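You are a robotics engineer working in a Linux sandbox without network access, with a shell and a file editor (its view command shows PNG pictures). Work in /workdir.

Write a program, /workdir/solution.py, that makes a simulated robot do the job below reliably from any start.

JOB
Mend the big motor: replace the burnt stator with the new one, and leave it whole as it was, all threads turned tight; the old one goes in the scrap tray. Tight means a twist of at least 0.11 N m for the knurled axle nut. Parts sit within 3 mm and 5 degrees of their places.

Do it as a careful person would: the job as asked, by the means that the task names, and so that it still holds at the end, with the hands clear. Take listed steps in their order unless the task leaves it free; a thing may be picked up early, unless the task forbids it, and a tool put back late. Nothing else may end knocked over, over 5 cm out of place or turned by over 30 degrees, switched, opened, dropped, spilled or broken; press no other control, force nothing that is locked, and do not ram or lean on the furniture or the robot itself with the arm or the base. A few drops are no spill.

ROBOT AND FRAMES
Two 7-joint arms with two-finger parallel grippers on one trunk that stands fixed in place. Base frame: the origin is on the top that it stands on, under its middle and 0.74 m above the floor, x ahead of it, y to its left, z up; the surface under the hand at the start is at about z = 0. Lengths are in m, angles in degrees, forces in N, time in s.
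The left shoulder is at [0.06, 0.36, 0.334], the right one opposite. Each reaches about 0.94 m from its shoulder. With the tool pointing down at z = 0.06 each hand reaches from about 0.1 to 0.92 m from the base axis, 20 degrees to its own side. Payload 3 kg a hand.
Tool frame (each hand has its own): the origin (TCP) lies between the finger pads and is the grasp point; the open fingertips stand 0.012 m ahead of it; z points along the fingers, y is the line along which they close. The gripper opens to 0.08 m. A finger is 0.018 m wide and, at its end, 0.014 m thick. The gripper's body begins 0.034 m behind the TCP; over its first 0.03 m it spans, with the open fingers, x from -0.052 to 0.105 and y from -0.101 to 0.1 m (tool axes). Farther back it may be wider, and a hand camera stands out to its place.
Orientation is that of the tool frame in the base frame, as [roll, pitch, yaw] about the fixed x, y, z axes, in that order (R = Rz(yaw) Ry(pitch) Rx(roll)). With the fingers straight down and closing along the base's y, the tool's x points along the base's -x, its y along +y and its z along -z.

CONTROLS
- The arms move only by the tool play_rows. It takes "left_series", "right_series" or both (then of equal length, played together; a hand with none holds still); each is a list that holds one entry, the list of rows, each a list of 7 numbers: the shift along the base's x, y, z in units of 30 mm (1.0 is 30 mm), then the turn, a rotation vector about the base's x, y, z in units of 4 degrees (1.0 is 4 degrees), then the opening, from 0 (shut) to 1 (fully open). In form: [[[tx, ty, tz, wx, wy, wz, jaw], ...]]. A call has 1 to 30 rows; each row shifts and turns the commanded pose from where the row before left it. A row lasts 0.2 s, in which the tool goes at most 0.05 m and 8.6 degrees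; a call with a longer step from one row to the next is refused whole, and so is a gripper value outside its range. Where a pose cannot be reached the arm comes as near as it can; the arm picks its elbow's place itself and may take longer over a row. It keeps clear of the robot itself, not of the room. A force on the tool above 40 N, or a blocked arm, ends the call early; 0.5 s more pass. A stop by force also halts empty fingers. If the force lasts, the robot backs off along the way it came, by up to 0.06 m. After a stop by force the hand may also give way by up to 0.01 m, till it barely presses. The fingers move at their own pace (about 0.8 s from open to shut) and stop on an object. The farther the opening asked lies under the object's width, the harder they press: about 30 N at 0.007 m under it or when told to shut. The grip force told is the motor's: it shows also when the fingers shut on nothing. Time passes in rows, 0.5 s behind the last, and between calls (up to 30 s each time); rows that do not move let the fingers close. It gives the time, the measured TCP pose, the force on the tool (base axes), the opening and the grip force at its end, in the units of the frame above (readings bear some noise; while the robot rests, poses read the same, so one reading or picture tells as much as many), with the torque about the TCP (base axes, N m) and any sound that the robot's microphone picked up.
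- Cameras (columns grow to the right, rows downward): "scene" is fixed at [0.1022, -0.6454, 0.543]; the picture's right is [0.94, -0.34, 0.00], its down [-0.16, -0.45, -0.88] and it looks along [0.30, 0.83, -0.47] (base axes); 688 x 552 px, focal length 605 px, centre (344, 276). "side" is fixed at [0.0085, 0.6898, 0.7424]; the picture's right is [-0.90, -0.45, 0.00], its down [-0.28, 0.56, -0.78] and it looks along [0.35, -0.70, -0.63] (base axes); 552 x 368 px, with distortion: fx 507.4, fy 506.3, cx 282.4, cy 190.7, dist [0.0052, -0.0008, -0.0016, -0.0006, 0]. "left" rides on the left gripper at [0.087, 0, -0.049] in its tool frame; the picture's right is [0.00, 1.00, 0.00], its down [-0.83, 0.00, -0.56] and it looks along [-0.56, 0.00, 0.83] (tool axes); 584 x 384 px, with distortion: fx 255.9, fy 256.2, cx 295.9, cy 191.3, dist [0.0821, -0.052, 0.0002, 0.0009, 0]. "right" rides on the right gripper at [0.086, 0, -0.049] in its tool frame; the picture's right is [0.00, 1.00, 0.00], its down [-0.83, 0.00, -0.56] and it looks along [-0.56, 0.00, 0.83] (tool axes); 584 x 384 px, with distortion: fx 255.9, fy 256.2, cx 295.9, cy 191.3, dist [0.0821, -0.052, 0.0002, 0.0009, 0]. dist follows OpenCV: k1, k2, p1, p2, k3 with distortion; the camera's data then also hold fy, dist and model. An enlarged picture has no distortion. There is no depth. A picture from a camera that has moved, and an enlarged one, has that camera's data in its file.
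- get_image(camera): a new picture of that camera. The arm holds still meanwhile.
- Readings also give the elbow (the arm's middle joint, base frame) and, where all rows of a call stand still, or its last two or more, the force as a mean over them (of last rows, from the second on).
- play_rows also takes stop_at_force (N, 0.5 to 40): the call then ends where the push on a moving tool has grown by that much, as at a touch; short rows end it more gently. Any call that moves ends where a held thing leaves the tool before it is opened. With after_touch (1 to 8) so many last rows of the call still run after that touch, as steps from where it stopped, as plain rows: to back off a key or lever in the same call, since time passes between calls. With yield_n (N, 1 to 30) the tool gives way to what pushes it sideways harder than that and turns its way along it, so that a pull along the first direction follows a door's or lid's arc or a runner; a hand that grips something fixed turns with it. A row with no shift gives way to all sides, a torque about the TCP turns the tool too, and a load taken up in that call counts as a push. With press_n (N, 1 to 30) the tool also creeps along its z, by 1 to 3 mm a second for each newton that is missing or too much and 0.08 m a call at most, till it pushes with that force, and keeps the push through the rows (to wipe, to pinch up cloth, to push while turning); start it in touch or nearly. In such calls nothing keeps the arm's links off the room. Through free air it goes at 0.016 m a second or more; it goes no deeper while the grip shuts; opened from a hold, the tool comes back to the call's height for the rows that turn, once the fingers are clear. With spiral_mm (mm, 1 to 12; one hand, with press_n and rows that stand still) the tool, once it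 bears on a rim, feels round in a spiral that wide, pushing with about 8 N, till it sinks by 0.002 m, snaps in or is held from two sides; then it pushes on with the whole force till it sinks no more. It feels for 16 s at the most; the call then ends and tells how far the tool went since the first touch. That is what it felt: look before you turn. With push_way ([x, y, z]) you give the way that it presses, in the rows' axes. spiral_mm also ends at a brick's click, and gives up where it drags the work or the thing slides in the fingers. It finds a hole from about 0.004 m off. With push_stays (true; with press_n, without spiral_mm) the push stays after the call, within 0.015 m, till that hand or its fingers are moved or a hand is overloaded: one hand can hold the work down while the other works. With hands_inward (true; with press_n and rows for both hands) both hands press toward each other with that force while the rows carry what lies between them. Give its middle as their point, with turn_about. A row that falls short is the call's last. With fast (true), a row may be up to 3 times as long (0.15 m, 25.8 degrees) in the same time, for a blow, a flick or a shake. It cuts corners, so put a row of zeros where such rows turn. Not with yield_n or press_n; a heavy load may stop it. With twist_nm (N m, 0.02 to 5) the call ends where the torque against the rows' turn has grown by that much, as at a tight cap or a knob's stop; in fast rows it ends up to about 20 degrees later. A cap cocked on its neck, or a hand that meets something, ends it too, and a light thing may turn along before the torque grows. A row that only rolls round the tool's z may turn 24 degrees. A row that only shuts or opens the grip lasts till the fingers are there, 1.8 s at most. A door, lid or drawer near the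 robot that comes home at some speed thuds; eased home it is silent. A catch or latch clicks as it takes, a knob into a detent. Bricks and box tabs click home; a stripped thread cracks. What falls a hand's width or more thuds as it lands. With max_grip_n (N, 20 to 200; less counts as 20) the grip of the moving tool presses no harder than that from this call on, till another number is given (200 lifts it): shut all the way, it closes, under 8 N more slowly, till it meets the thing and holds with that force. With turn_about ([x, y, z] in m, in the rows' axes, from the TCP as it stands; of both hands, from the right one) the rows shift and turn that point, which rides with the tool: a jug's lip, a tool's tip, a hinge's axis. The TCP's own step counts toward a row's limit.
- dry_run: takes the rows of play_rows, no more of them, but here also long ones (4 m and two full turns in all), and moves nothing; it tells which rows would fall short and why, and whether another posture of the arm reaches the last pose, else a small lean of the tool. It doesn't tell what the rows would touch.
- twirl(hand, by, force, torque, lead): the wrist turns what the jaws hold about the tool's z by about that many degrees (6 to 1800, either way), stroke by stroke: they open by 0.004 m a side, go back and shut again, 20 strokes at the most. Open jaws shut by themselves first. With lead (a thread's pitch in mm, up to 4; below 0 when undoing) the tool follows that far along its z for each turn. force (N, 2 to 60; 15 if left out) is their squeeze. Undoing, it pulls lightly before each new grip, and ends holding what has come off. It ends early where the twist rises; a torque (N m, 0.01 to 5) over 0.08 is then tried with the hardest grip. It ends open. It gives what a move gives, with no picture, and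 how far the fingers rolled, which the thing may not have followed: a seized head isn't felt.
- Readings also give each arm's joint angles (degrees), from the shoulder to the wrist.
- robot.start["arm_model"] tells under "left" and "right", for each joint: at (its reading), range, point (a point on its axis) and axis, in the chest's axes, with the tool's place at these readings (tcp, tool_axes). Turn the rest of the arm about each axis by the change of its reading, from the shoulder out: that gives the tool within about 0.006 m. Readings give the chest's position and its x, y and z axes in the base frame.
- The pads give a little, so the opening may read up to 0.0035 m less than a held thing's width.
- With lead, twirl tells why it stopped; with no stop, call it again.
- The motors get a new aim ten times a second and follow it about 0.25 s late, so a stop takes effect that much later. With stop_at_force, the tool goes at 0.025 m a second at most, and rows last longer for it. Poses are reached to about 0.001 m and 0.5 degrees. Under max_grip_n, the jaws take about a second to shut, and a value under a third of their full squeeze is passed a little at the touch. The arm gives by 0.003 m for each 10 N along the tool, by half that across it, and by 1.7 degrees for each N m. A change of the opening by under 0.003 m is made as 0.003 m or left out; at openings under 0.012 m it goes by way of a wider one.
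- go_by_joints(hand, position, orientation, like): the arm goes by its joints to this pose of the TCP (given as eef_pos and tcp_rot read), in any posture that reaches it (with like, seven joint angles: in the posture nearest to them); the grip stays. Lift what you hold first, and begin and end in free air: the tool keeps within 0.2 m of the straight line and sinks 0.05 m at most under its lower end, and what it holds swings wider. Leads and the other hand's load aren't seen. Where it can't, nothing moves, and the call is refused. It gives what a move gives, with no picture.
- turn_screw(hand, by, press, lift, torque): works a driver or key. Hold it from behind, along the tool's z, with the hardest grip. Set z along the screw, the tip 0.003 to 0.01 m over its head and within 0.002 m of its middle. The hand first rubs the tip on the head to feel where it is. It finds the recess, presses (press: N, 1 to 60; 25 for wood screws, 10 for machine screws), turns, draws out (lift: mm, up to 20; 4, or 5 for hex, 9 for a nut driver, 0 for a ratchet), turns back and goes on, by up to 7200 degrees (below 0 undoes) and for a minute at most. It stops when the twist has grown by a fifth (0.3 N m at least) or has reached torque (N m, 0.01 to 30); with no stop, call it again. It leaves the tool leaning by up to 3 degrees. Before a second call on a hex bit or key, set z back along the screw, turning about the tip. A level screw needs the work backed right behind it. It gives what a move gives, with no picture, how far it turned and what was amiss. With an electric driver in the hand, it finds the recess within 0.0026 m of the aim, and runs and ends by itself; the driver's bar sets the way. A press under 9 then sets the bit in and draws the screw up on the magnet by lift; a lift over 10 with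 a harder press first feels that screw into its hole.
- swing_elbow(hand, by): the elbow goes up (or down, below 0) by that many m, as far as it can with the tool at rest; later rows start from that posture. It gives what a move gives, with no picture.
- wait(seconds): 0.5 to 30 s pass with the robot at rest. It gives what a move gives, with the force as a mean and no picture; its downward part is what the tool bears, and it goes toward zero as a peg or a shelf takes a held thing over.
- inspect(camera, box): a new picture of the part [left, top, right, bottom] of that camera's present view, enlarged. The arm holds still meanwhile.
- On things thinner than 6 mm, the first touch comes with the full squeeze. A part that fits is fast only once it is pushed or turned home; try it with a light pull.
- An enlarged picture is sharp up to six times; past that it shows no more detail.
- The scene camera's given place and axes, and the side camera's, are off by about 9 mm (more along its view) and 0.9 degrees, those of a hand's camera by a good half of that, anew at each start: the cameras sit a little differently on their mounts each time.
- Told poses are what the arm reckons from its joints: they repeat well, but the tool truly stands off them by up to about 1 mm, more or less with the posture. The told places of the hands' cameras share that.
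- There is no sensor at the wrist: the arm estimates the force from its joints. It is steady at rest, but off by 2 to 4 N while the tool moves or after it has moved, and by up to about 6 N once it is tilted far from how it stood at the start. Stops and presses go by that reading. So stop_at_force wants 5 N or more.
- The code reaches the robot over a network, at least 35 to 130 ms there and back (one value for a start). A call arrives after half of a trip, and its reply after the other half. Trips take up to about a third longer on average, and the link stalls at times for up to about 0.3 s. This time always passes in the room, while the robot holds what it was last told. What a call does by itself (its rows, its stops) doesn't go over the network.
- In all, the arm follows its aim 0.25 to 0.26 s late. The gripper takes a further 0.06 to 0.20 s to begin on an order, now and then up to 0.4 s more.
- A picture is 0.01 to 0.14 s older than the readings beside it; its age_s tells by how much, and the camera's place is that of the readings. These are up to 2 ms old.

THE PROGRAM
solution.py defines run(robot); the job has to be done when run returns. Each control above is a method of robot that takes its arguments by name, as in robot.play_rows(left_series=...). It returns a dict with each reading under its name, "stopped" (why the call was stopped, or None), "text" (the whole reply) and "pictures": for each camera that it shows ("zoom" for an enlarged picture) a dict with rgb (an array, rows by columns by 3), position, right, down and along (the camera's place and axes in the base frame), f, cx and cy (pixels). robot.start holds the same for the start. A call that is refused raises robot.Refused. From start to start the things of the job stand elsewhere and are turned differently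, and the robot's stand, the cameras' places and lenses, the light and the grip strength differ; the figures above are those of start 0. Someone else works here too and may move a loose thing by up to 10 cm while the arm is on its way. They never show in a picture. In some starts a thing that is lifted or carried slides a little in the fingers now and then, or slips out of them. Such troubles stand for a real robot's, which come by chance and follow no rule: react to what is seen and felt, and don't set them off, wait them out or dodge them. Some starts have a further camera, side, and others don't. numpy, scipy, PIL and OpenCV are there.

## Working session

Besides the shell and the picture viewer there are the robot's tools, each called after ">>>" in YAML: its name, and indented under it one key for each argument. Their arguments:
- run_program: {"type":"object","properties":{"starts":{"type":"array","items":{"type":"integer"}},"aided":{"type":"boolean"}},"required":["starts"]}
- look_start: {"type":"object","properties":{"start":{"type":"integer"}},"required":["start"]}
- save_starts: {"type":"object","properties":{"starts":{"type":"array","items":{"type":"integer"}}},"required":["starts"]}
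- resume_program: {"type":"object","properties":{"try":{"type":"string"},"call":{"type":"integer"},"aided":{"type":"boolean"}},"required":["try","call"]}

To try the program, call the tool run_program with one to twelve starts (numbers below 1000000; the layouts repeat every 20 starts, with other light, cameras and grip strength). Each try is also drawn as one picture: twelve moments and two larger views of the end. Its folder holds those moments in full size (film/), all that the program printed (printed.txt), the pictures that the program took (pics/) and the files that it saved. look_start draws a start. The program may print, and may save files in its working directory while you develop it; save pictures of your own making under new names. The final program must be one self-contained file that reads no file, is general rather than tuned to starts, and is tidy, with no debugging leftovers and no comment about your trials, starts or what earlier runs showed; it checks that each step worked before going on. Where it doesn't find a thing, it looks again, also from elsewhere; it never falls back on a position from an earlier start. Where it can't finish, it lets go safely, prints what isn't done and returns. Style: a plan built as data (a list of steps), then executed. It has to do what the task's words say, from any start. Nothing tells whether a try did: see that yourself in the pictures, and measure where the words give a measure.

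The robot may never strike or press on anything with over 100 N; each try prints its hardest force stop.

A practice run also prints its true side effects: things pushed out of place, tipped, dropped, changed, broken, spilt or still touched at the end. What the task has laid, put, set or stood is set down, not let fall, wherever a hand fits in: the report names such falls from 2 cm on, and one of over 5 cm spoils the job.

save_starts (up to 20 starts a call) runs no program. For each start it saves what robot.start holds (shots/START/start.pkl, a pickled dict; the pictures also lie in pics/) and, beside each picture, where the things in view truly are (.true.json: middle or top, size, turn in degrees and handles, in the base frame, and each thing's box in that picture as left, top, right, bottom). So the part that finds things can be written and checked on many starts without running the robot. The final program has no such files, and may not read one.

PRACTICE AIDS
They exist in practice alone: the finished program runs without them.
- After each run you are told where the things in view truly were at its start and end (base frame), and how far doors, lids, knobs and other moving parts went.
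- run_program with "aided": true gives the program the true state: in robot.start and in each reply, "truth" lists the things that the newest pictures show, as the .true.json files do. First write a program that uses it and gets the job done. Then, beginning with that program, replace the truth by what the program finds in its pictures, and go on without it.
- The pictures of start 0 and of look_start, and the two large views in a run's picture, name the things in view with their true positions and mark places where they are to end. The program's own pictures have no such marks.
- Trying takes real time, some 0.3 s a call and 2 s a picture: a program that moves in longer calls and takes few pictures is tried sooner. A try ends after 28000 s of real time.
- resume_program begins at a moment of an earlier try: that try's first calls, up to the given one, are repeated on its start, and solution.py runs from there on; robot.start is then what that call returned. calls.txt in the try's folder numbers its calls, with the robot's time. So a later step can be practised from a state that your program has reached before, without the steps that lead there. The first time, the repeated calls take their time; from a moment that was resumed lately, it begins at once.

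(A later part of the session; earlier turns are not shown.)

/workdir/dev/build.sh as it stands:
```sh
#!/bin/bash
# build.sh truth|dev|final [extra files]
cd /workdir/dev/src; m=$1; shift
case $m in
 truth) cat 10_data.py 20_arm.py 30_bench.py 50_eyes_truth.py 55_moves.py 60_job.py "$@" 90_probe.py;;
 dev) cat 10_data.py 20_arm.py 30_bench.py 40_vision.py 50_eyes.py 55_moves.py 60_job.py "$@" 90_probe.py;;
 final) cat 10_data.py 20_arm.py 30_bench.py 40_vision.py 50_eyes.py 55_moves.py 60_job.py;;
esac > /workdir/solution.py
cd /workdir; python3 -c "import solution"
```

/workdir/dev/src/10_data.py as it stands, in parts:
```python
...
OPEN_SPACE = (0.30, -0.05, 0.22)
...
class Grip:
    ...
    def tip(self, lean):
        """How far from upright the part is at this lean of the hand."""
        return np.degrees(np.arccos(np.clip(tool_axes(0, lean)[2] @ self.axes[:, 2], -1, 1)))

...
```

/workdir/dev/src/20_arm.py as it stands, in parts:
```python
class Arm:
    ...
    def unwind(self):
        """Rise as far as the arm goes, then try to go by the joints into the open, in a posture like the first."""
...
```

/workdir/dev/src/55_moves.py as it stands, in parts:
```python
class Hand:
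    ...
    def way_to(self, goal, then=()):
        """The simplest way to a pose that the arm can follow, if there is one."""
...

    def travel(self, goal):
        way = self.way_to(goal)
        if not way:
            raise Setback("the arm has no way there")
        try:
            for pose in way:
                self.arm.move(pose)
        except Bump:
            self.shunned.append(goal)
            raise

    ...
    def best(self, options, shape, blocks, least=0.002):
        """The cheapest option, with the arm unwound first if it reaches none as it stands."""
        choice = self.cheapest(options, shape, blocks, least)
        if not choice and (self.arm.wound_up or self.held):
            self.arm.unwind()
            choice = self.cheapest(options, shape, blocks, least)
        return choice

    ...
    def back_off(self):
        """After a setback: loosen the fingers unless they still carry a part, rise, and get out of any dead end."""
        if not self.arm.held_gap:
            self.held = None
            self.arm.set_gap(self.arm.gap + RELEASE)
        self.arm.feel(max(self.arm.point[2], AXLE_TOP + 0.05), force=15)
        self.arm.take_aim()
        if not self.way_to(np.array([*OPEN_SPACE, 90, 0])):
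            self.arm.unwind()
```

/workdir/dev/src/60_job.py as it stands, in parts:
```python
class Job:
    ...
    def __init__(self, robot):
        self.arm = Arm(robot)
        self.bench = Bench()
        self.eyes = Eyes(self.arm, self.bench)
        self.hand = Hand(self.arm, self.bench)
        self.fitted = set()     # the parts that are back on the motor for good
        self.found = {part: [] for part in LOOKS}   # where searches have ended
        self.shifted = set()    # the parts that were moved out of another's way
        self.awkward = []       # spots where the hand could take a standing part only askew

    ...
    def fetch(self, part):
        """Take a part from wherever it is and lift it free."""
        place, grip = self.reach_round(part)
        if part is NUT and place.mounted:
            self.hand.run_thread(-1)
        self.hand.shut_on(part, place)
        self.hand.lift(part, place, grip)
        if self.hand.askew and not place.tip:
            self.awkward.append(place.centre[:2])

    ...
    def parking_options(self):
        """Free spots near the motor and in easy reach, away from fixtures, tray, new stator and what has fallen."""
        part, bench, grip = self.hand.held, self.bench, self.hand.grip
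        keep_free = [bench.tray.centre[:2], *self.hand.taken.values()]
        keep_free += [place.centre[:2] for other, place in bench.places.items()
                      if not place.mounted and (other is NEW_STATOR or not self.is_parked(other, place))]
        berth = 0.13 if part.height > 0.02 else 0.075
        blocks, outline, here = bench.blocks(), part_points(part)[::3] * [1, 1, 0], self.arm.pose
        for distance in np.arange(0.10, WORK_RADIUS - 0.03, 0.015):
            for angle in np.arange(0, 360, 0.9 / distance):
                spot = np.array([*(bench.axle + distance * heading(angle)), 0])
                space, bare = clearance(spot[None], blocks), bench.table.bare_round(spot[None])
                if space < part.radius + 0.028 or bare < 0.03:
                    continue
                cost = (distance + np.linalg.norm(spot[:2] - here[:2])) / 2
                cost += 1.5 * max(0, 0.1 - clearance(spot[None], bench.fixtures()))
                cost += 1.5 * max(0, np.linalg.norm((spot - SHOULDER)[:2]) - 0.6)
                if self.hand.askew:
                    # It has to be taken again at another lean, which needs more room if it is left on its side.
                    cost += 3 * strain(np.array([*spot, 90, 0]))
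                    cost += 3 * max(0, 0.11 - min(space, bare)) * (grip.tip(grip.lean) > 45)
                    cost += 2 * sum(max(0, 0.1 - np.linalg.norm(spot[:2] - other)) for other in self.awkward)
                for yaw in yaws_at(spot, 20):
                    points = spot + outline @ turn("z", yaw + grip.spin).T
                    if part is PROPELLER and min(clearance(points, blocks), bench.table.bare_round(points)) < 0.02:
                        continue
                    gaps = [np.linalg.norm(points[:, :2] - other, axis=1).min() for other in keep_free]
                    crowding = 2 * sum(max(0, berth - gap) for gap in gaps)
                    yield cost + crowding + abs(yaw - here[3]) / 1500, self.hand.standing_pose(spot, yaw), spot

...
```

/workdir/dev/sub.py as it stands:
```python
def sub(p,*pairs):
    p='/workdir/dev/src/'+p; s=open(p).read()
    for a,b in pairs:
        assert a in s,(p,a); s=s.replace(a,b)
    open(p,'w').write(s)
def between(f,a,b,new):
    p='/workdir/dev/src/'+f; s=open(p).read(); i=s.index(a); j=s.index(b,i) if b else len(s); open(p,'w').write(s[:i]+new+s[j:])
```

>>> run_program:
  starts: [206,212,213,214,215,216,217,218,219,226,234,237]

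```text
start 206: the program ran to its end; ended at 973 s after 1381 calls; force stops 1, the hardest at 40 N; side effects: none; picture: runs/057_start206/film.png
truly, at the start (base frame, m): new stator middle [0.098, -0.04, 0.007], turned -47.0 degrees; motor bell middle [0.191, 0.178, 0.07], turned -90.0 degrees; large black propeller middle [0.191, 0.178, 0.108], turned -90.0 degrees; lift scrap top [0.225, -0.014, 0.004], turned -84.0 degrees; motor leaflet middle [0.432, 0.133, 0.133], turned -81.0 degrees; scrap tray middle [0.225, -0.014, 0.014], turned -84.0 degrees
truly, at the end (base frame, m): new stator middle [0.098, -0.04, 0.007], turned -47.0 degrees; motor bell middle [0.191, 0.178, 0.07], turned -91.0 degrees; red spacer middle [0.191, 0.178, 0.092], turned -90.0 degrees; knurled axle nut middle [0.194, -0.132, 0.006], turned 56.0 degrees; large black propeller middle [0.314, -0.171, 0.024], turned -160.0 degrees; lift scrap top [0.225, -0.014, 0.004], turned -84.0 degrees; motor leaflet middle [0.433, 0.134, 0.133], turned -81.0 degrees; scrap tray middle [0.225, -0.014, 0.014], turned -84.0 degrees
7 knurled nut: it slipped out of the fingers
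8 stopped: Unfinished('the hand cannot get at the red spacer')
8 the arm fell short
calls 1381, pictures 174, real 727 s, cpu 234 s

start 212: the program ran to its end; ended at 845 s after 430 calls; force stops 0; side effects: none; picture: runs/057_start212/film.png
truly, at the start (base frame, m): new stator middle [0.33, 0.057, 0.007], turned 31.0 degrees; motor bell middle [0.241, 0.178, 0.07], turned -90.0 degrees; large black propeller middle [0.241, 0.178, 0.108], turned -90.0 degrees; lift scrap top [0.268, -0.074, 0.004], turned -132.0 degrees; motor leaflet middle [0.536, 0.159, 0.133], turned -85.0 degrees; scrap tray middle [0.268, -0.074, 0.014], turned -132.0 degrees
truly, at the end (base frame, m): new stator middle [0.241, 0.178, 0.056], turned 30.0 degrees; motor bell middle [0.242, 0.177, 0.07], turned -90.0 degrees; large black propeller middle [0.242, 0.177, 0.108], turned -90.0 degrees; burnt stator middle [0.27, -0.075, 0.011], turned -87.0 degrees; lift scrap top [0.268, -0.074, 0.004], turned -132.0 degrees; scrap tray middle [0.268, -0.074, 0.014], turned -132.0 degrees; motor leaflet middle [0.536, 0.159, 0.133], turned -85.0 degrees
calls 430, pictures 75, real 354 s, cpu 33 s

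start 213: the program ran to its end; ended at 889 s after 453 calls; force stops 0; side effects: none; picture: runs/057_start213/film.png
truly, at the start (base frame, m): new stator middle [0.26, -0.054, 0.007], turned -130.0 degrees; motor bell middle [0.241, 0.128, 0.07], turned -90.0 degrees; large black propeller middle [0.241, 0.127, 0.108], turned -90.0 degrees; lift scrap top [0.232, -0.175, 0.004], turned -113.0 degrees; motor leaflet middle [0.519, 0.175, 0.133], turned -95.0 degrees
truly, at the end (base frame, m): new stator middle [0.241, 0.127, 0.056], turned -90.0 degrees; motor bell middle [0.242, 0.127, 0.07], turned -89.0 degrees; large black propeller middle [0.242, 0.127, 0.108], turned -90.0 degrees; burnt stator middle [0.233, -0.177, 0.011], turned 176.0 degrees; lift scrap top [0.232, -0.175, 0.004], turned -113.0 degrees; scrap tray middle [0.232, -0.175, 0.014], turned -113.0 degrees; motor leaflet middle [0.519, 0.175, 0.133], turned -95.0 degrees
12 burnt stator: it slipped out of the fingers
calls 453, pictures 81, real 397 s, cpu 54 s

start 214: the program ran to its end; ended at 1645 s after 513 calls; force stops 0; side effects: none; picture: runs/057_start214/film.png
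truly, at the start (base frame, m): new stator middle [0.186, 0.064, 0.007], turned -61.0 degrees; motor bell middle [0.191, 0.228, 0.07], turned -90.0 degrees; large black propeller middle [0.191, 0.227, 0.108], turned -90.0 degrees; lift scrap top [0.237, -0.051, 0.004], turned -107.0 degrees; motor leaflet middle [0.412, 0.321, 0.133], turned -76.0 degrees
truly, at the end (base frame, m): new stator middle [0.191, 0.227, 0.056], turned -120.0 degrees; motor bell middle [0.191, 0.228, 0.07], turned -93.0 degrees; large black propeller middle [0.191, 0.228, 0.108], turned -90.0 degrees; burnt stator middle [0.238, -0.051, 0.011], turned -128.0 degrees; lift scrap top [0.237, -0.051, 0.004], turned -107.0 degrees; scrap tray middle [0.237, -0.051, 0.014], turned -107.0 degrees; motor leaflet middle [0.412, 0.321, 0.133], turned -76.0 degrees; main board middle [0.226, -0.343, 0.019], turned -2.0 degrees
calls 513, pictures 82, real 565 s, cpu 34 s

start 215: the program ran to its end; ended at 901 s after 472 calls; force stops 0; side effects: none; picture: runs/057_start215/film.png
truly, at the start (base frame, m): new stator middle [0.124, -0.051, 0.007], turned 111.0 degrees; motor bell middle [0.291, 0.128, 0.07], turned -90.0 degrees; large black propeller middle [0.291, 0.127, 0.108], turned -90.0 degrees; lift scrap top [0.268, -0.135, 0.004], turned -125.0 degrees; motor leaflet middle [0.547, 0.033, 0.133], turned -74.0 degrees
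truly, at the end (base frame, m): new stator middle [0.291, 0.127, 0.056], turned -180.0 degrees; motor bell middle [0.291, 0.127, 0.07], turned -92.0 degrees; large black propeller middle [0.291, 0.127, 0.108], turned -90.0 degrees; burnt stator middle [0.268, -0.137, 0.011], turned -123.0 degrees; lift scrap top [0.268, -0.135, 0.004], turned -125.0 degrees; scrap tray middle [0.268, -0.135, 0.014], turned -125.0 degrees; motor leaflet middle [0.547, 0.033, 0.133], turned -74.0 degrees; main board middle [0.326, -0.443, 0.019], turned -2.0 degrees
calls 472, pictures 84, real 377 s, cpu 37 s

start 216: the program ran to its end; ended at 970 s after 507 calls; force stops 0; side effects: none; picture: runs/057_start216/film.png
truly, at the start (base frame, m): new stator middle [0.295, -0.088, 0.007], turned 84.0 degrees; motor bell middle [0.291, 0.078, 0.07], turned -90.0 degrees; large black propeller middle [0.291, 0.078, 0.108], turned -90.0 degrees; lift scrap top [0.158, -0.134, 0.004], turned -127.0 degrees; motor leaflet middle [0.499, 0.112, 0.133], turned -70.0 degrees
truly, at the end (base frame, m): new stator middle [0.291, 0.078, 0.056], turned 150.0 degrees; motor bell middle [0.291, 0.077, 0.07], turned -90.0 degrees; large black propeller middle [0.291, 0.077, 0.108], turned -90.0 degrees; burnt stator middle [0.158, -0.133, 0.011], turned -86.0 degrees; lift scrap top [0.158, -0.134, 0.004], turned -127.0 degrees; scrap tray middle [0.158, -0.134, 0.014], turned -127.0 degrees; motor leaflet middle [0.499, 0.112, 0.133], turned -70.0 degrees
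19 propeller: it slipped out of the fingers
19 propeller: the hand did not get down round it
calls 507, pictures 87, real 421 s, cpu 73 s

start 217: the program ran to its end; ended at 960 s after 502 calls; force stops 0; side effects: none; picture: runs/057_start217/film.png
truly, at the start (base frame, m): new stator middle [0.124, 0.126, 0.007], turned -16.0 degrees; motor bell middle [0.291, 0.278, 0.07], turned -90.0 degrees; large black propeller middle [0.291, 0.278, 0.108], turned -90.0 degrees; lift scrap top [0.234, 0.033, 0.004], turned 158.0 degrees; motor leaflet middle [0.595, 0.194, 0.133], turned -90.0 degrees
truly, at the end (base frame, m): new stator middle [0.291, 0.278, 0.056], turned -120.0 degrees; motor bell middle [0.291, 0.278, 0.07], turned -119.0 degrees; large black propeller middle [0.291, 0.278, 0.108], turned -90.0 degrees; burnt stator middle [0.236, 0.034, 0.011], turned 2.0 degrees; lift scrap top [0.234, 0.033, 0.004], turned 158.0 degrees; scrap tray middle [0.234, 0.033, 0.014], turned 158.0 degrees; motor leaflet middle [0.595, 0.194, 0.133], turned -90.0 degrees
6 propeller: something lies where it was to stand
9 bell: it slipped out of the fingers
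calls 502, pictures 85, real 421 s, cpu 57 s

start 218: the program ran to its end; ended at 868 s after 443 calls; force stops 0; side effects: none; picture: runs/057_start218/film.png
truly, at the start (base frame, m): new stator middle [0.252, -0.138, 0.007], turned 165.0 degrees; motor bell middle [0.291, 0.128, 0.07], turned -90.0 degrees; large black propeller middle [0.291, 0.128, 0.108], turned -90.0 degrees; lift scrap top [0.355, -0.025, 0.004], turned -26.0 degrees; motor leaflet middle [0.583, -0.012, 0.133], turned -91.0 degrees; scrap tray middle [0.355, -0.025, 0.014], turned -26.0 degrees
truly, at the end (base frame, m): new stator middle [0.291, 0.127, 0.056], turned -150.0 degrees; motor bell middle [0.291, 0.127, 0.07], turned -61.0 degrees; large black propeller middle [0.291, 0.127, 0.108], turned -90.0 degrees; burnt stator middle [0.356, -0.026, 0.011], turned -118.0 degrees; lift scrap top [0.355, -0.025, 0.004], turned -26.0 degrees; scrap tray middle [0.355, -0.025, 0.014], turned -26.0 degrees; motor leaflet middle [0.583, -0.012, 0.133], turned -91.0 degrees
calls 443, pictures 79, real 386 s, cpu 53 s

start 219: the program ran to its end; ended at 1000 s after 445 calls; force stops 0; side effects: none; picture: runs/057_start219/film.png
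truly, at the start (base frame, m): new stator middle [0.331, 0.057, 0.007], turned -137.0 degrees; motor bell middle [0.291, 0.228, 0.07], turned -90.0 degrees; large black propeller middle [0.291, 0.228, 0.108], turned -90.0 degrees; lift scrap top [0.168, -0.025, 0.004], turned -75.0 degrees; motor leaflet middle [0.548, 0.256, 0.133], turned -85.0 degrees
truly, at the end (base frame, m): new stator middle [0.291, 0.228, 0.056], turned 180.0 degrees; motor bell middle [0.29, 0.227, 0.07], turned -91.0 degrees; large black propeller middle [0.29, 0.227, 0.108], turned -90.0 degrees; burnt stator middle [0.169, -0.026, 0.011], turned -70.0 degrees; lift scrap top [0.168, -0.025, 0.004], turned -75.0 degrees; scrap tray middle [0.168, -0.025, 0.014], turned -75.0 degrees
calls 445, pictures 78, real 387 s, cpu 35 s

start 226: the program ran to its end; ended at 846 s after 431 calls; force stops 1, the hardest at 40 N; side effects: none; picture: runs/057_start226/film.png
truly, at the start (base frame, m): new stator middle [0.098, -0.04, 0.007], turned -47.0 degrees; motor bell middle [0.191, 0.178, 0.07], turned -90.0 degrees; large black propeller middle [0.191, 0.178, 0.108], turned -90.0 degrees; lift scrap top [0.225, -0.014, 0.004], turned -84.0 degrees; motor leaflet middle [0.432, 0.133, 0.133], turned -81.0 degrees
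truly, at the end (base frame, m): new stator middle [0.191, 0.177, 0.056], turned -30.0 degrees; motor bell middle [0.191, 0.177, 0.07], turned -90.0 degrees; large black propeller middle [0.192, 0.177, 0.108], turned -90.0 degrees; burnt stator middle [0.226, -0.014, 0.011], turned -122.0 degrees; lift scrap top [0.225, -0.014, 0.004], turned -84.0 degrees; scrap tray middle [0.225, -0.014, 0.014], turned -84.0 degrees; motor leaflet middle [0.432, 0.133, 0.133], turned -81.0 degrees
calls 431, pictures 74, real 350 s, cpu 29 s

start 234: the program ran to its end; ended at 1298 s after 435 calls; force stops 0; side effects: none; picture: runs/057_start234/film.png
truly, at the start (base frame, m): new stator middle [0.186, 0.064, 0.007], turned -61.0 degrees; motor bell middle [0.191, 0.228, 0.07], turned -90.0 degrees; large black propeller middle [0.191, 0.227, 0.108], turned -90.0 degrees; lift scrap top [0.237, -0.051, 0.004], turned -107.0 degrees; motor leaflet middle [0.412, 0.321, 0.133], turned -76.0 degrees
truly, at the end (base frame, m): new stator middle [0.191, 0.227, 0.056], turned -120.0 degrees; motor bell middle [0.191, 0.228, 0.07], turned -60.0 degrees; large black propeller middle [0.191, 0.228, 0.108], turned -90.0 degrees; burnt stator middle [0.238, -0.05, 0.011], turned -128.0 degrees; lift scrap top [0.238, -0.051, 0.004], turned -107.0 degrees; scrap tray middle [0.238, -0.051, 0.014], turned -107.0 degrees; motor leaflet middle [0.412, 0.321, 0.133], turned -76.0 degrees; main board middle [0.226, -0.343, 0.019], turned -2.0 degrees
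calls 435, pictures 73, real 445 s, cpu 28 s

start 237: the program ran to its end; ended at 900 s after 450 calls; force stops 0; side effects: none; picture: runs/057_start237/film.png
truly, at the start (base frame, m): new stator middle [0.124, 0.126, 0.007], turned -16.0 degrees; motor bell middle [0.291, 0.278, 0.07], turned -90.0 degrees; large black propeller middle [0.291, 0.278, 0.108], turned -90.0 degrees; lift scrap top [0.234, 0.033, 0.004], turned 158.0 degrees; motor leaflet middle [0.595, 0.194, 0.133], turned -90.0 degrees
truly, at the end (base frame, m): new stator middle [0.291, 0.278, 0.056], turned -60.0 degrees; motor bell middle [0.291, 0.278, 0.07], turned -90.0 degrees; large black propeller middle [0.291, 0.278, 0.108], turned -91.0 degrees; burnt stator middle [0.236, 0.031, 0.011], turned 4.0 degrees; lift scrap top [0.234, 0.033, 0.004], turned 158.0 degrees; scrap tray middle [0.234, 0.033, 0.014], turned 158.0 degrees; motor leaflet middle [0.595, 0.194, 0.133], turned -90.0 degrees
calls 450, pictures 74, real 356 s, cpu 31 s
```

```bash
cd /workdir/runs; sed -n '/step 7/,$p' 057_start206/log.txt | grep -v "\.measure" | grep -v "None None" | cut -c1-170 | head -50; grep -v dry_run 057_start206/trace.txt | grep -v " inspect" | awk '$1>125' | grep -v aim_camera | cut -c1-225 | tail -42
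```

```text
step 7: unscrew the knurled nut
  .place 112 knurled nut (array([0.1899, 0.1767, 0.105 ]), -181, 0, True) None
  knurled nut: it slipped out of the fingers
  looking for the knurled nut
  .place 138 knurled nut (array([0.3302, 0.098 , 0.011 ]), 99, 90, False) None
  .place 143 knurled nut (array([0.3296, 0.0981, 0.011 ]), 99, 90, False) None
  .place 148 knurled nut (array([0.3312, 0.0976, 0.011 ]), 100, 90, False) None
  .place 162 knurled nut (array([0.2846, 0.0905, 0.011 ]), 70, 90, False) None
  .place 167 knurled nut (array([0.2851, 0.0906, 0.011 ]), 70, 90, False) None
  .place 180 knurled nut (array([0.2867, 0.0898, 0.011 ]), 71, 90, False) None
  looking for the knurled nut
  .place 192 knurled nut (array([0.2866, 0.0894, 0.011 ]), 71, 90, False) None
  .place 201 knurled nut (array([0.2868, 0.0896, 0.011 ]), 70, 90, False) None
  .place 217 knurled nut (array([0.287 , 0.0899, 0.011 ]), 71, 90, False) None
  .place 222 knurled nut (array([0.2867, 0.0898, 0.011 ]), 70, 90, False) None
  .place 235 knurled nut (array([0.2869, 0.0895, 0.011 ]), 70, 90, False) None
  .place 240 knurled nut (array([0.287 , 0.0899, 0.011 ]), 70, 90, False) None
  .place 253 knurled nut (array([0.2859, 0.0906, 0.011 ]), 70, 90, False) None
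  looking for the knurled nut
  .place 265 knurled nut (array([0.286 , 0.0899, 0.011 ]), 71, 90, False) None
  .place 274 knurled nut (array([0.2861, 0.0898, 0.011 ]), 71, 90, False) None
  .place 290 knurled nut (array([0.2863, 0.0899, 0.011 ]), 71, 90, False) None
  .place 295 knurled nut (array([0.2866, 0.0901, 0.011 ]), 70, 90, False) None
  .place 308 knurled nut (array([0.2868, 0.0898, 0.011 ]), 70, 90, False) None
  .place 313 knurled nut (array([0.2873, 0.0897, 0.011 ]), 70, 90, False) None
  .place 326 knurled nut (array([0.2862, 0.0899, 0.011 ]), 70, 90, False) None
  .place 331 knurled nut (array([0.2863, 0.0903, 0.011 ]), 70, 90, False) None
  .place 344 knurled nut (array([0.2867, 0.0894, 0.011 ]), 71, 90, False) None
  looking for the knurled nut
  .place 356 knurled nut (array([0.2868, 0.0895, 0.011 ]), 71, 90, False) None
  .place 365 knurled nut (array([0.2873, 0.0891, 0.011 ]), 71, 90, False) None
  .place 371 knurled nut (array([0.2864, 0.0895, 0.0278]), 70, 90, False) None
  .place 380 knurled nut (array([0.2875, 0.0894, 0.011 ]), 71, 90, False) None
  .place 408 knurled nut (array([0.2869, 0.0899, 0.011 ]), 70, 90, False) None
  .place 409 knurled nut (array([0.3852, 0.0197, 0.006 ]), 6, 0, False) None
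  .place 416 knurled nut (array([0.2873, 0.0893, 0.011 ]), 70, 90, False) None
  .place 547 knurled nut (array([0.2874, 0.0895, 0.011 ]), 71, 90, False) None
  .place 555 knurled nut (array([0.287 , 0.0899, 0.011 ]), 70, 90, False) None
  .place 569 knurled nut (array([ 0.1929, -0.1329,  0.006 ]), -3, 0, False) None
step 8: take off the red spacer
stopped: Unfinished('the hand cannot get at the red spacer')
  the arm fell short
not done: take off the red spacer; take off the bell; take off the bearing; take off the brass collar; put the burnt stator in the scrap tray; fit the new stator; fit the
 335 t= 576.8 play_rows stand<set_gap<shut_on<fetch                  p=[0.2864, 0.091, 0.0153] r=[180.0, -20.0, -19.5] F=[2.0, -2.4, -1.3] Mz=0.27 gap=0.0118 g=38.4 q=[-73, -37, 144, 133, 3, 16, -86]  
 336 t= 578.2 play_rows play<feel<lift<fetch                         p=[0.2865, 0.0905, 0.0306] r=[-179.9, -20.0, -19.5] F=[0.6, -1.8, -0.8] Mz=0.17 gap=0.0118 g=38.3 q=[-71, -35, 142, 134, 2, 17, -86]  
 339 t= 580.7 play_rows play<move<travel<stand_at                    p=[0.2868, 0.0904, 0.0461] r=[180.0, -20.0, -19.5] F=[0.5, -1.2, -1.2] Mz=0.14 gap=0.0118 g=38.8 q=[-70, -33, 140, 135, 1, 19, -86]  
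 340 t= 581.9 play_rows play<move<travel<stand_at                    p=[0.2868, 0.0906, 0.0459] r=[-180.0, -20.0, -20.0] F=[0.2, 0.1, -1.0] Mz=0.08 gap=0.0118 g=38.4 q=[-70, -33, 140, 135, 1, 19, -86]  
 341 t= 584.9 play_rows play<feel<set_down<stand_at                  p=[0.2868, 0.0907, 0.0154] r=[-180.0, -20.0, -20.0] F=[1.7, -1.9, 0.5] Mz=0.37 gap=0.0118 g=39.1 q=[-73, -37, 144, 133, 3, 16, -86] stopped in row 11 (right
 342 t= 586.3 play_rows stand<set_gap<let_go<set_down                p=[0.2868, 0.0907, 0.0154] r=[-180.0, -20.0, -20.0] F=[1.7, -1.9, 0.9] Mz=0.37 gap=0.0208 g=0.0 q=[-73, -37, 144, 133, 3, 16, -86]  
 343 t= 587.9 play_rows play<move<let_go<set_down                    p=[0.2871, 0.0902, 0.0605] r=[-180.0, -20.0, -20.0] F=[1.5, -2.4, 0.6] Mz=0.21 gap=0.0208 g=0.0 q=[-68, -31, 138, 136, 0, 21, -86]  
 347 t= 590.3 play_rows play<move<travel<hover_over                  p=[0.2871, 0.0902, 0.0695] r=[-180.0, -20.0, -20.0] F=[1.9, -1.7, 0.2] Mz=0.16 gap=0.0208 g=0.1 q=[-67, -30, 137, 136, 0, 22, -85]  
 348 t= 591.5 play_rows play<move<travel<hover_over                  p=[0.2867, 0.0887, 0.0702] r=[-179.9, -20.0, -18.8] F=[1.5, -0.1, 0.4] Mz=0.12 gap=0.0208 g=0.1 q=[-67, -29, 137, 136, 0, 21, -86]  
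 533 t= 819.6 play_rows play<move<travel<reach_round                 p=[0.2862, 0.0897, 0.3197] r=[180.0, -19.9, -18.5] F=[1.1, -2.0, -0.2] Mz=0.19 gap=0.0208 g=0.1 q=[-17, -45, 77, 129, 28, 60, -118]  
 534 t= 822.2 play_rows play<move<travel<reach_round                 p=[0.2864, 0.0896, 0.0697] r=[179.9, -19.9, -18.5] F=[1.2, -2.3, 1.2] Mz=0.33 gap=0.0208 g=0.2 q=[-49, -42, 123, 134, 35, 26, -112]  
 535 t= 823.6 play_rows stand<set_gap<lower_round<reach_round        p=[0.2864, 0.0896, 0.0698] r=[179.9, -19.9, -18.5] F=[1.2, -2.2, 1.2] Mz=0.33 gap=0.0387 g=0.1 q=[-49, -42, 123, 134, 35, 26, -112]  
 536 t= 825.0 play_rows play<move<lower_round<reach_round            p=[0.2866, 0.089, 0.0441] r=[179.9, -20.0, -18.5] F=[1.9, -1.9, 0.0] Mz=0.27 gap=0.0387 g=0.0 q=[-54, -44, 129, 133, 35, 23, -111]  
 537 t= 827.6 play_rows play<feel<lower_round<reach_round            p=[0.2868, 0.0895, 0.0163] r=[179.9, -19.9, -18.5] F=[1.2, -1.5, 0.5] Mz=0.27 gap=0.0387 g=0.2 q=[-58, -46, 134, 132, 35, 20, -111]  
 538 t= 829.2 play_rows stand<set_gap<shut_on<fetch                  p=[0.2868, 0.0895, 0.0163] r=[179.9, -19.9, -18.5] F=[1.1, -1.6, 0.4] Mz=0.31 gap=0.0118 g=38.8 q=[-58, -46, 134, 132, 35, 20, -111]  
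 539 t= 830.5 play_rows play<feel<lift<fetch                         p=[0.287, 0.0892, 0.0316] r=[179.9, -19.9, -18.5] F=[-0.2, -1.8, -1.0] Mz=0.13 gap=0.0118 g=39.2 q=[-56, -44, 132, 133, 34, 21, -110]  
 542 t= 833.0 play_rows play<move<travel<stand_at                    p=[0.2866, 0.0894, 0.0458] r=[179.9, -19.9, -18.5] F=[1.1, -1.4, -1.4] Mz=0.15 gap=0.0118 g=38.7 q=[-54, -43, 129, 134, 33, 22, -110]  
 543 t= 834.2 play_rows play<move<travel<stand_at                    p=[0.2873, 0.091, 0.0458] r=[179.9, -19.9, -19.8] F=[2.8, -2.4, -0.8] Mz=0.21 gap=0.0118 g=39.1 q=[-54, -43, 129, 133, 33, 23, -109]  
 544 t= 837.1 play_rows play<feel<set_down<stand_at                  p=[0.2867, 0.0912, 0.0162] r=[179.9, -19.9, -19.8] F=[2.6, -1.3, 0.5] Mz=0.19 gap=0.0118 g=39.3 q=[-58, -46, 134, 131, 35, 20, -109] stopped in row 11 (righ
 545 t= 838.5 play_rows stand<set_gap<let_go<set_down                p=[0.2869, 0.0909, 0.0162] r=[179.9, -19.9, -19.8] F=[1.0, -1.6, 0.0] Mz=0.17 gap=0.0208 g=0.1 q=[-58, -46, 134, 131, 35, 20, -109]  
 546 t= 840.1 play_rows play<move<let_go<set_down                    p=[0.2874, 0.0906, 0.0617] r=[-180.0, -19.9, -19.8] F=[1.1, 0.6, -1.9] Mz=0.0 gap=0.0208 g=0.0 q=[-52, -41, 127, 134, 31, 24, -108]  
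 552 t= 843.6 play_rows play<move<travel<hover_over                  p=[0.2867, 0.0905, 0.2197] r=[-180.0, -19.9, -19.8] F=[1.9, -2.7, -0.7] Mz=0.17 gap=0.0208 g=0.0 q=[-25, -31, 93, 135, 17, 43, -104]  
 553 t= 846.8 play_rows play<move<travel<hover_over                  p=[0.2834, 0.0848, 0.2193] r=[179.9, -20.1, 56.3] F=[1.3, -2.0, 0.5] Mz=0.0 gap=0.0208 g=0.2 q=[7, -7, 57, 149, 10, 14, -179]  
 554 t= 849.0 play_rows play<move<travel<hover_over                  p=[0.2833, 0.0837, 0.0698] r=[179.9, -20.2, 56.2] F=[2.6, -0.7, -0.3] Mz=0.2 gap=0.0208 g=0.1 q=[27, 25, 25, 136, -91, 8, -97]  
 556 t= 851.4 play_rows stand<set_gap<lower_round<reach_round        p=[0.2837, 0.0836, 0.0697] r=[179.9, -20.1, 56.2] F=[2.7, -0.8, -0.2] Mz=0.21 gap=0.0387 g=0.1 q=[27, 25, 25, 136, -91, 8, -97]  
 557 t= 852.8 play_rows play<move<lower_round<reach_round            p=[0.2832, 0.0843, 0.0442] r=[179.9, -20.2, 56.2] F=[0.7, -0.1, 1.2] Mz=0.08 gap=0.0387 g=0.1 q=[28, 30, 24, 133, -100, 9, -89]  
 558 t= 855.4 play_rows play<feel<lower_round<reach_round            p=[0.2837, 0.0844, 0.0156] r=[179.9, -20.1, 56.2] F=[-0.1, -2.3, 0.6] Mz=0.13 gap=0.0387 g=0.1 q=[28, 35, 24, 130, -108, 11, -83]  
 559 t= 856.8 play_rows stand<set_gap<shut_on<fetch                  p=[0.2836, 0.0844, 0.0156] r=[179.9, -20.2, 56.2] F=[-0.2, -2.6, 0.8] Mz=0.12 gap=0.0206 g=39.1 q=[28, 35, 24, 130, -108, 11, -83]  
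 560 t= 858.1 play_rows play<feel<lift<fetch                         p=[0.2834, 0.0844, 0.0309] r=[179.9, -20.1, 56.2] F=[0.5, -2.1, 0.4] Mz=-0.06 gap=0.0206 g=39.0 q=[28, 32, 24, 131, -104, 10, -86]  
 563 t= 861.6 play_rows play<move<travel<stand_at                    p=[0.2829, 0.0841, 0.0641] r=[179.9, -20.1, 56.2] F=[1.2, -1.3, -2.0] Mz=0.03 gap=0.0206 g=38.9 q=[27, 26, 25, 135, -93, 8, -95]  
 564 t= 864.8 play_rows play<move<travel<stand_at                    p=[0.1977, -0.1331, 0.0648] r=[180.0, -47.0, 0.0] F=[0.1, -1.6, 0.6] Mz=0.48 gap=0.0206 g=38.9 q=[39, 4, 38, 171, -97, 48, -7]  
 565 t= 866.0 play_rows play<move<travel<stand_at                    p=[0.1977, -0.1328, 0.0449] r=[-180.0, -47.0, 0.1] F=[1.2, -0.1, 0.9] Mz=0.33 gap=0.0206 g=39.3 q=[39, 12, 36, 169, -102, 53, -3]  
 566 t= 868.7 play_rows play<feel<set_down<stand_at                  p=[0.1972, -0.1324, 0.0149] r=[-180.0, -47.0, 0.1] F=[1.1, -1.5, 0.9] Mz=0.49 gap=0.0206 g=38.9 q=[42, 21, 32, 165, -107, 59, 1] stopped in row 10 (right ha
 567 t= 870.1 play_rows stand<set_gap<let_go<set_down                p=[0.1972, -0.1325, 0.0149] r=[-180.0, -47.0, 0.1] F=[0.7, -1.5, 1.0] Mz=0.49 gap=0.0298 g=0.0 q=[42, 21, 32, 165, -107, 59, 1]  
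 568 t= 871.7 play_rows play<move<let_go<set_down                    p=[0.1974, -0.1327, 0.0602] r=[-180.0, -47.0, 0.1] F=[0.9, 0.9, -2.0] Mz=0.16 gap=0.0298 g=0.0 q=[41, 6, 36, 170, -98, 49, -6]  
1370 t= 964.3 play_rows play<move<withdraw<attempt                   p=[0.1979, -0.1316, 0.0911] r=[-180.0, -47.0, 0.1] F=[0.6, -1.3, 0.1] Mz=0.34 gap=0.0298 g=0.1 q=[55, -5, 22, 173, -91, 43, -15]  
1371 t= 965.1 play_rows play<move<withdraw<attempt                   p=[0.1978, -0.1315, 0.091] r=[-180.0, -47.0, 0.1] F=[0.6, -1.4, 0.1] Mz=0.34 gap=0.0298 g=0.1 q=[55, -5, 22, 173, -91, 43, -15]  
1372 t= 966.5 play_rows stand<set_gap<back_off<attempt               p=[0.1978, -0.1315, 0.0909] r=[-180.0, -47.0, 0.1] F=[0.6, -1.4, 0.1] Mz=0.36 gap=0.0387 g=0.0 q=[55, -5, 22, 173, -91, 43, -15]  
1373 t= 967.5 play_rows play<feel<back_off<attempt                   p=[0.1983, -0.1303, 0.0939] r=[-180.0, -47.0, 0.1] F=[1.1, -1.8, -1.9] Mz=0.4 gap=0.0387 g=0.0 q=[55, -5, 22, 173, -90, 43, -15]  
1379 t= 969.0 play_rows play<feel<unwind<back_off                    p=[0.1987, -0.1289, 0.0964] r=[-180.0, -47.0, 0.1] F=[0.7, -1.9, -0.4] Mz=0.45 gap=0.0387 g=0.0 q=[65, -6, 12, 173, -90, 44, -16]  
1380 t= 970.0 play_rows play<feel<unwind<back_off                    p=[0.1989, -0.1269, 0.0993] r=[179.6, -47.1, 0.0] F=[1.4, -2.4, -2.0] Mz=0.4 gap=0.0387 g=0.0 q=[80, -6, -2, 173, -89, 46, -18]  
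1381 t= 972.8 go_by_joints unwind<back_off<attempt<give_up              p=[0.3001, -0.0498, 0.3303] r=[179.8, 0.2, -135.1] F=[1.3, -0.9, -1.3] Mz=-0.07 gap=0.0387 g=0.0 q=[60, -27, -7, 146, -3, 60, 10]  
```

View /workdir/runs/057_start206/film.png

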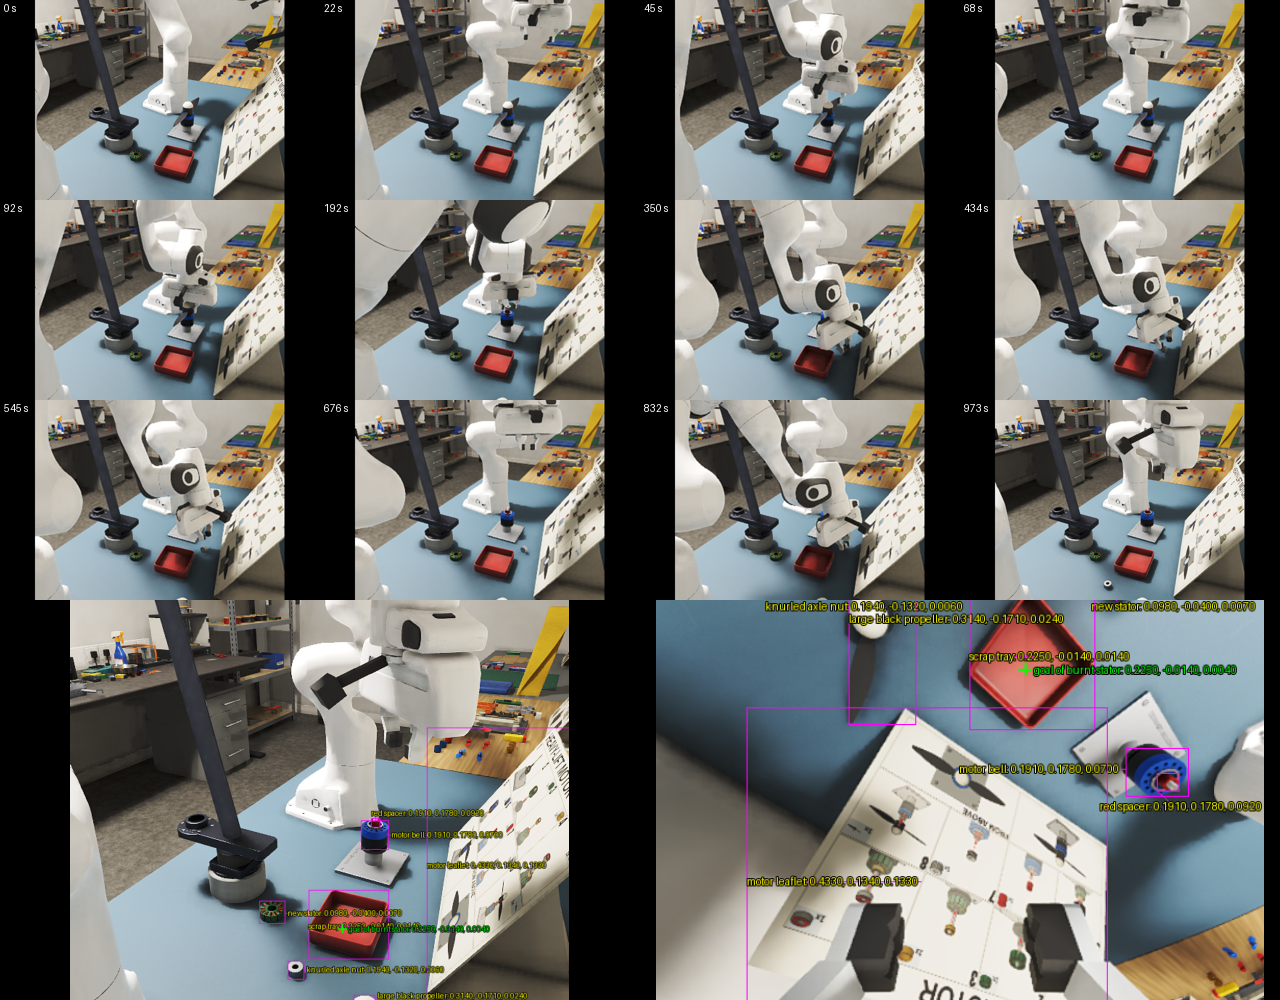

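```bash
cd /workdir/dev; python3 - <<'E'
from sub import sub
sub('60_job.py',
('''# spots where the hand could take a standing part only askew''','''# spots where the hand could take a part only askew and to no gain'''),
('''        if self.hand.askew and not place.tip:
''','''        if self.hand.askew and grip.tip(grip.lean) > place.tip - 10:
'''),
('''cost += 2 * sum(max(0, 0.1 - np.linalg.norm(spot[:2] - other)) for other in self.awkward)''',
 '''cost += 4 * sum(max(0, 0.1 - np.linalg.norm(spot[:2] - other)) for other in self.awkward)'''))
sub('55_moves.py',
('''    def travel(self, goal):
''','''    def is_cornered(self):
        return not self.way_to(np.array([*OPEN_SPACE, 90, 0]))

    def travel(self, goal):
'''),
('''(self.arm.wound_up or self.held):''','''(self.held or self.arm.wound_up or self.is_cornered()):'''),
('''        if not self.way_to(np.array([*OPEN_SPACE, 90, 0])):
            self.arm.unwind()''','''        if self.is_cornered():
            self.arm.unwind()'''))
E
cat src/x_nut.py; ./build.sh dev x_nut.py
```

```text
# drop the nut from the axle's top again and again, and fetch it back each time
SAID = 14
PLAN = PLAN[:7] + [("drop", "drop")] * 5 + [("take the hand clear", "withdraw")]
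def _drop(self):
    rng = np.random.default_rng(self.arm.robot.n); part = NUT
    self.fetch(part)
    way = heading(rng.uniform(0, 360)); d = rng.uniform(0.003, 0.007)
    start = self.hand.grip.hand_pose(self.bench.on_axle(part, AXLE_TOP + 0.008).centre + [*(d * way), 0], 90)
    self.hand.travel(at_height(start, start[2] + 0.02)); self.arm.move(start, step=0.01)
    self.arm.set_gap(self.arm.gap + 0.02); self.arm.call("wait", seconds=2.5)
    self.arm.call("get_image", camera="side" if "side" in self.arm.robot.start["pictures"] else "scene")
    c, t = _true(self.eyes, part); n = self.arm.robot.n
    self.hand.back_off()
    try:
        self.bring(part, self.park, lambda p, now: self.is_parked(p, now) and p in self.found and self.hand.grip is not old) if (old := self.hand.grip) else None
    finally:
        print(f"DROP {t and (c.round(2).tolist(), t['tilt'])} calls {self.arm.robot.n - n}")
Job.drop = _drop
```

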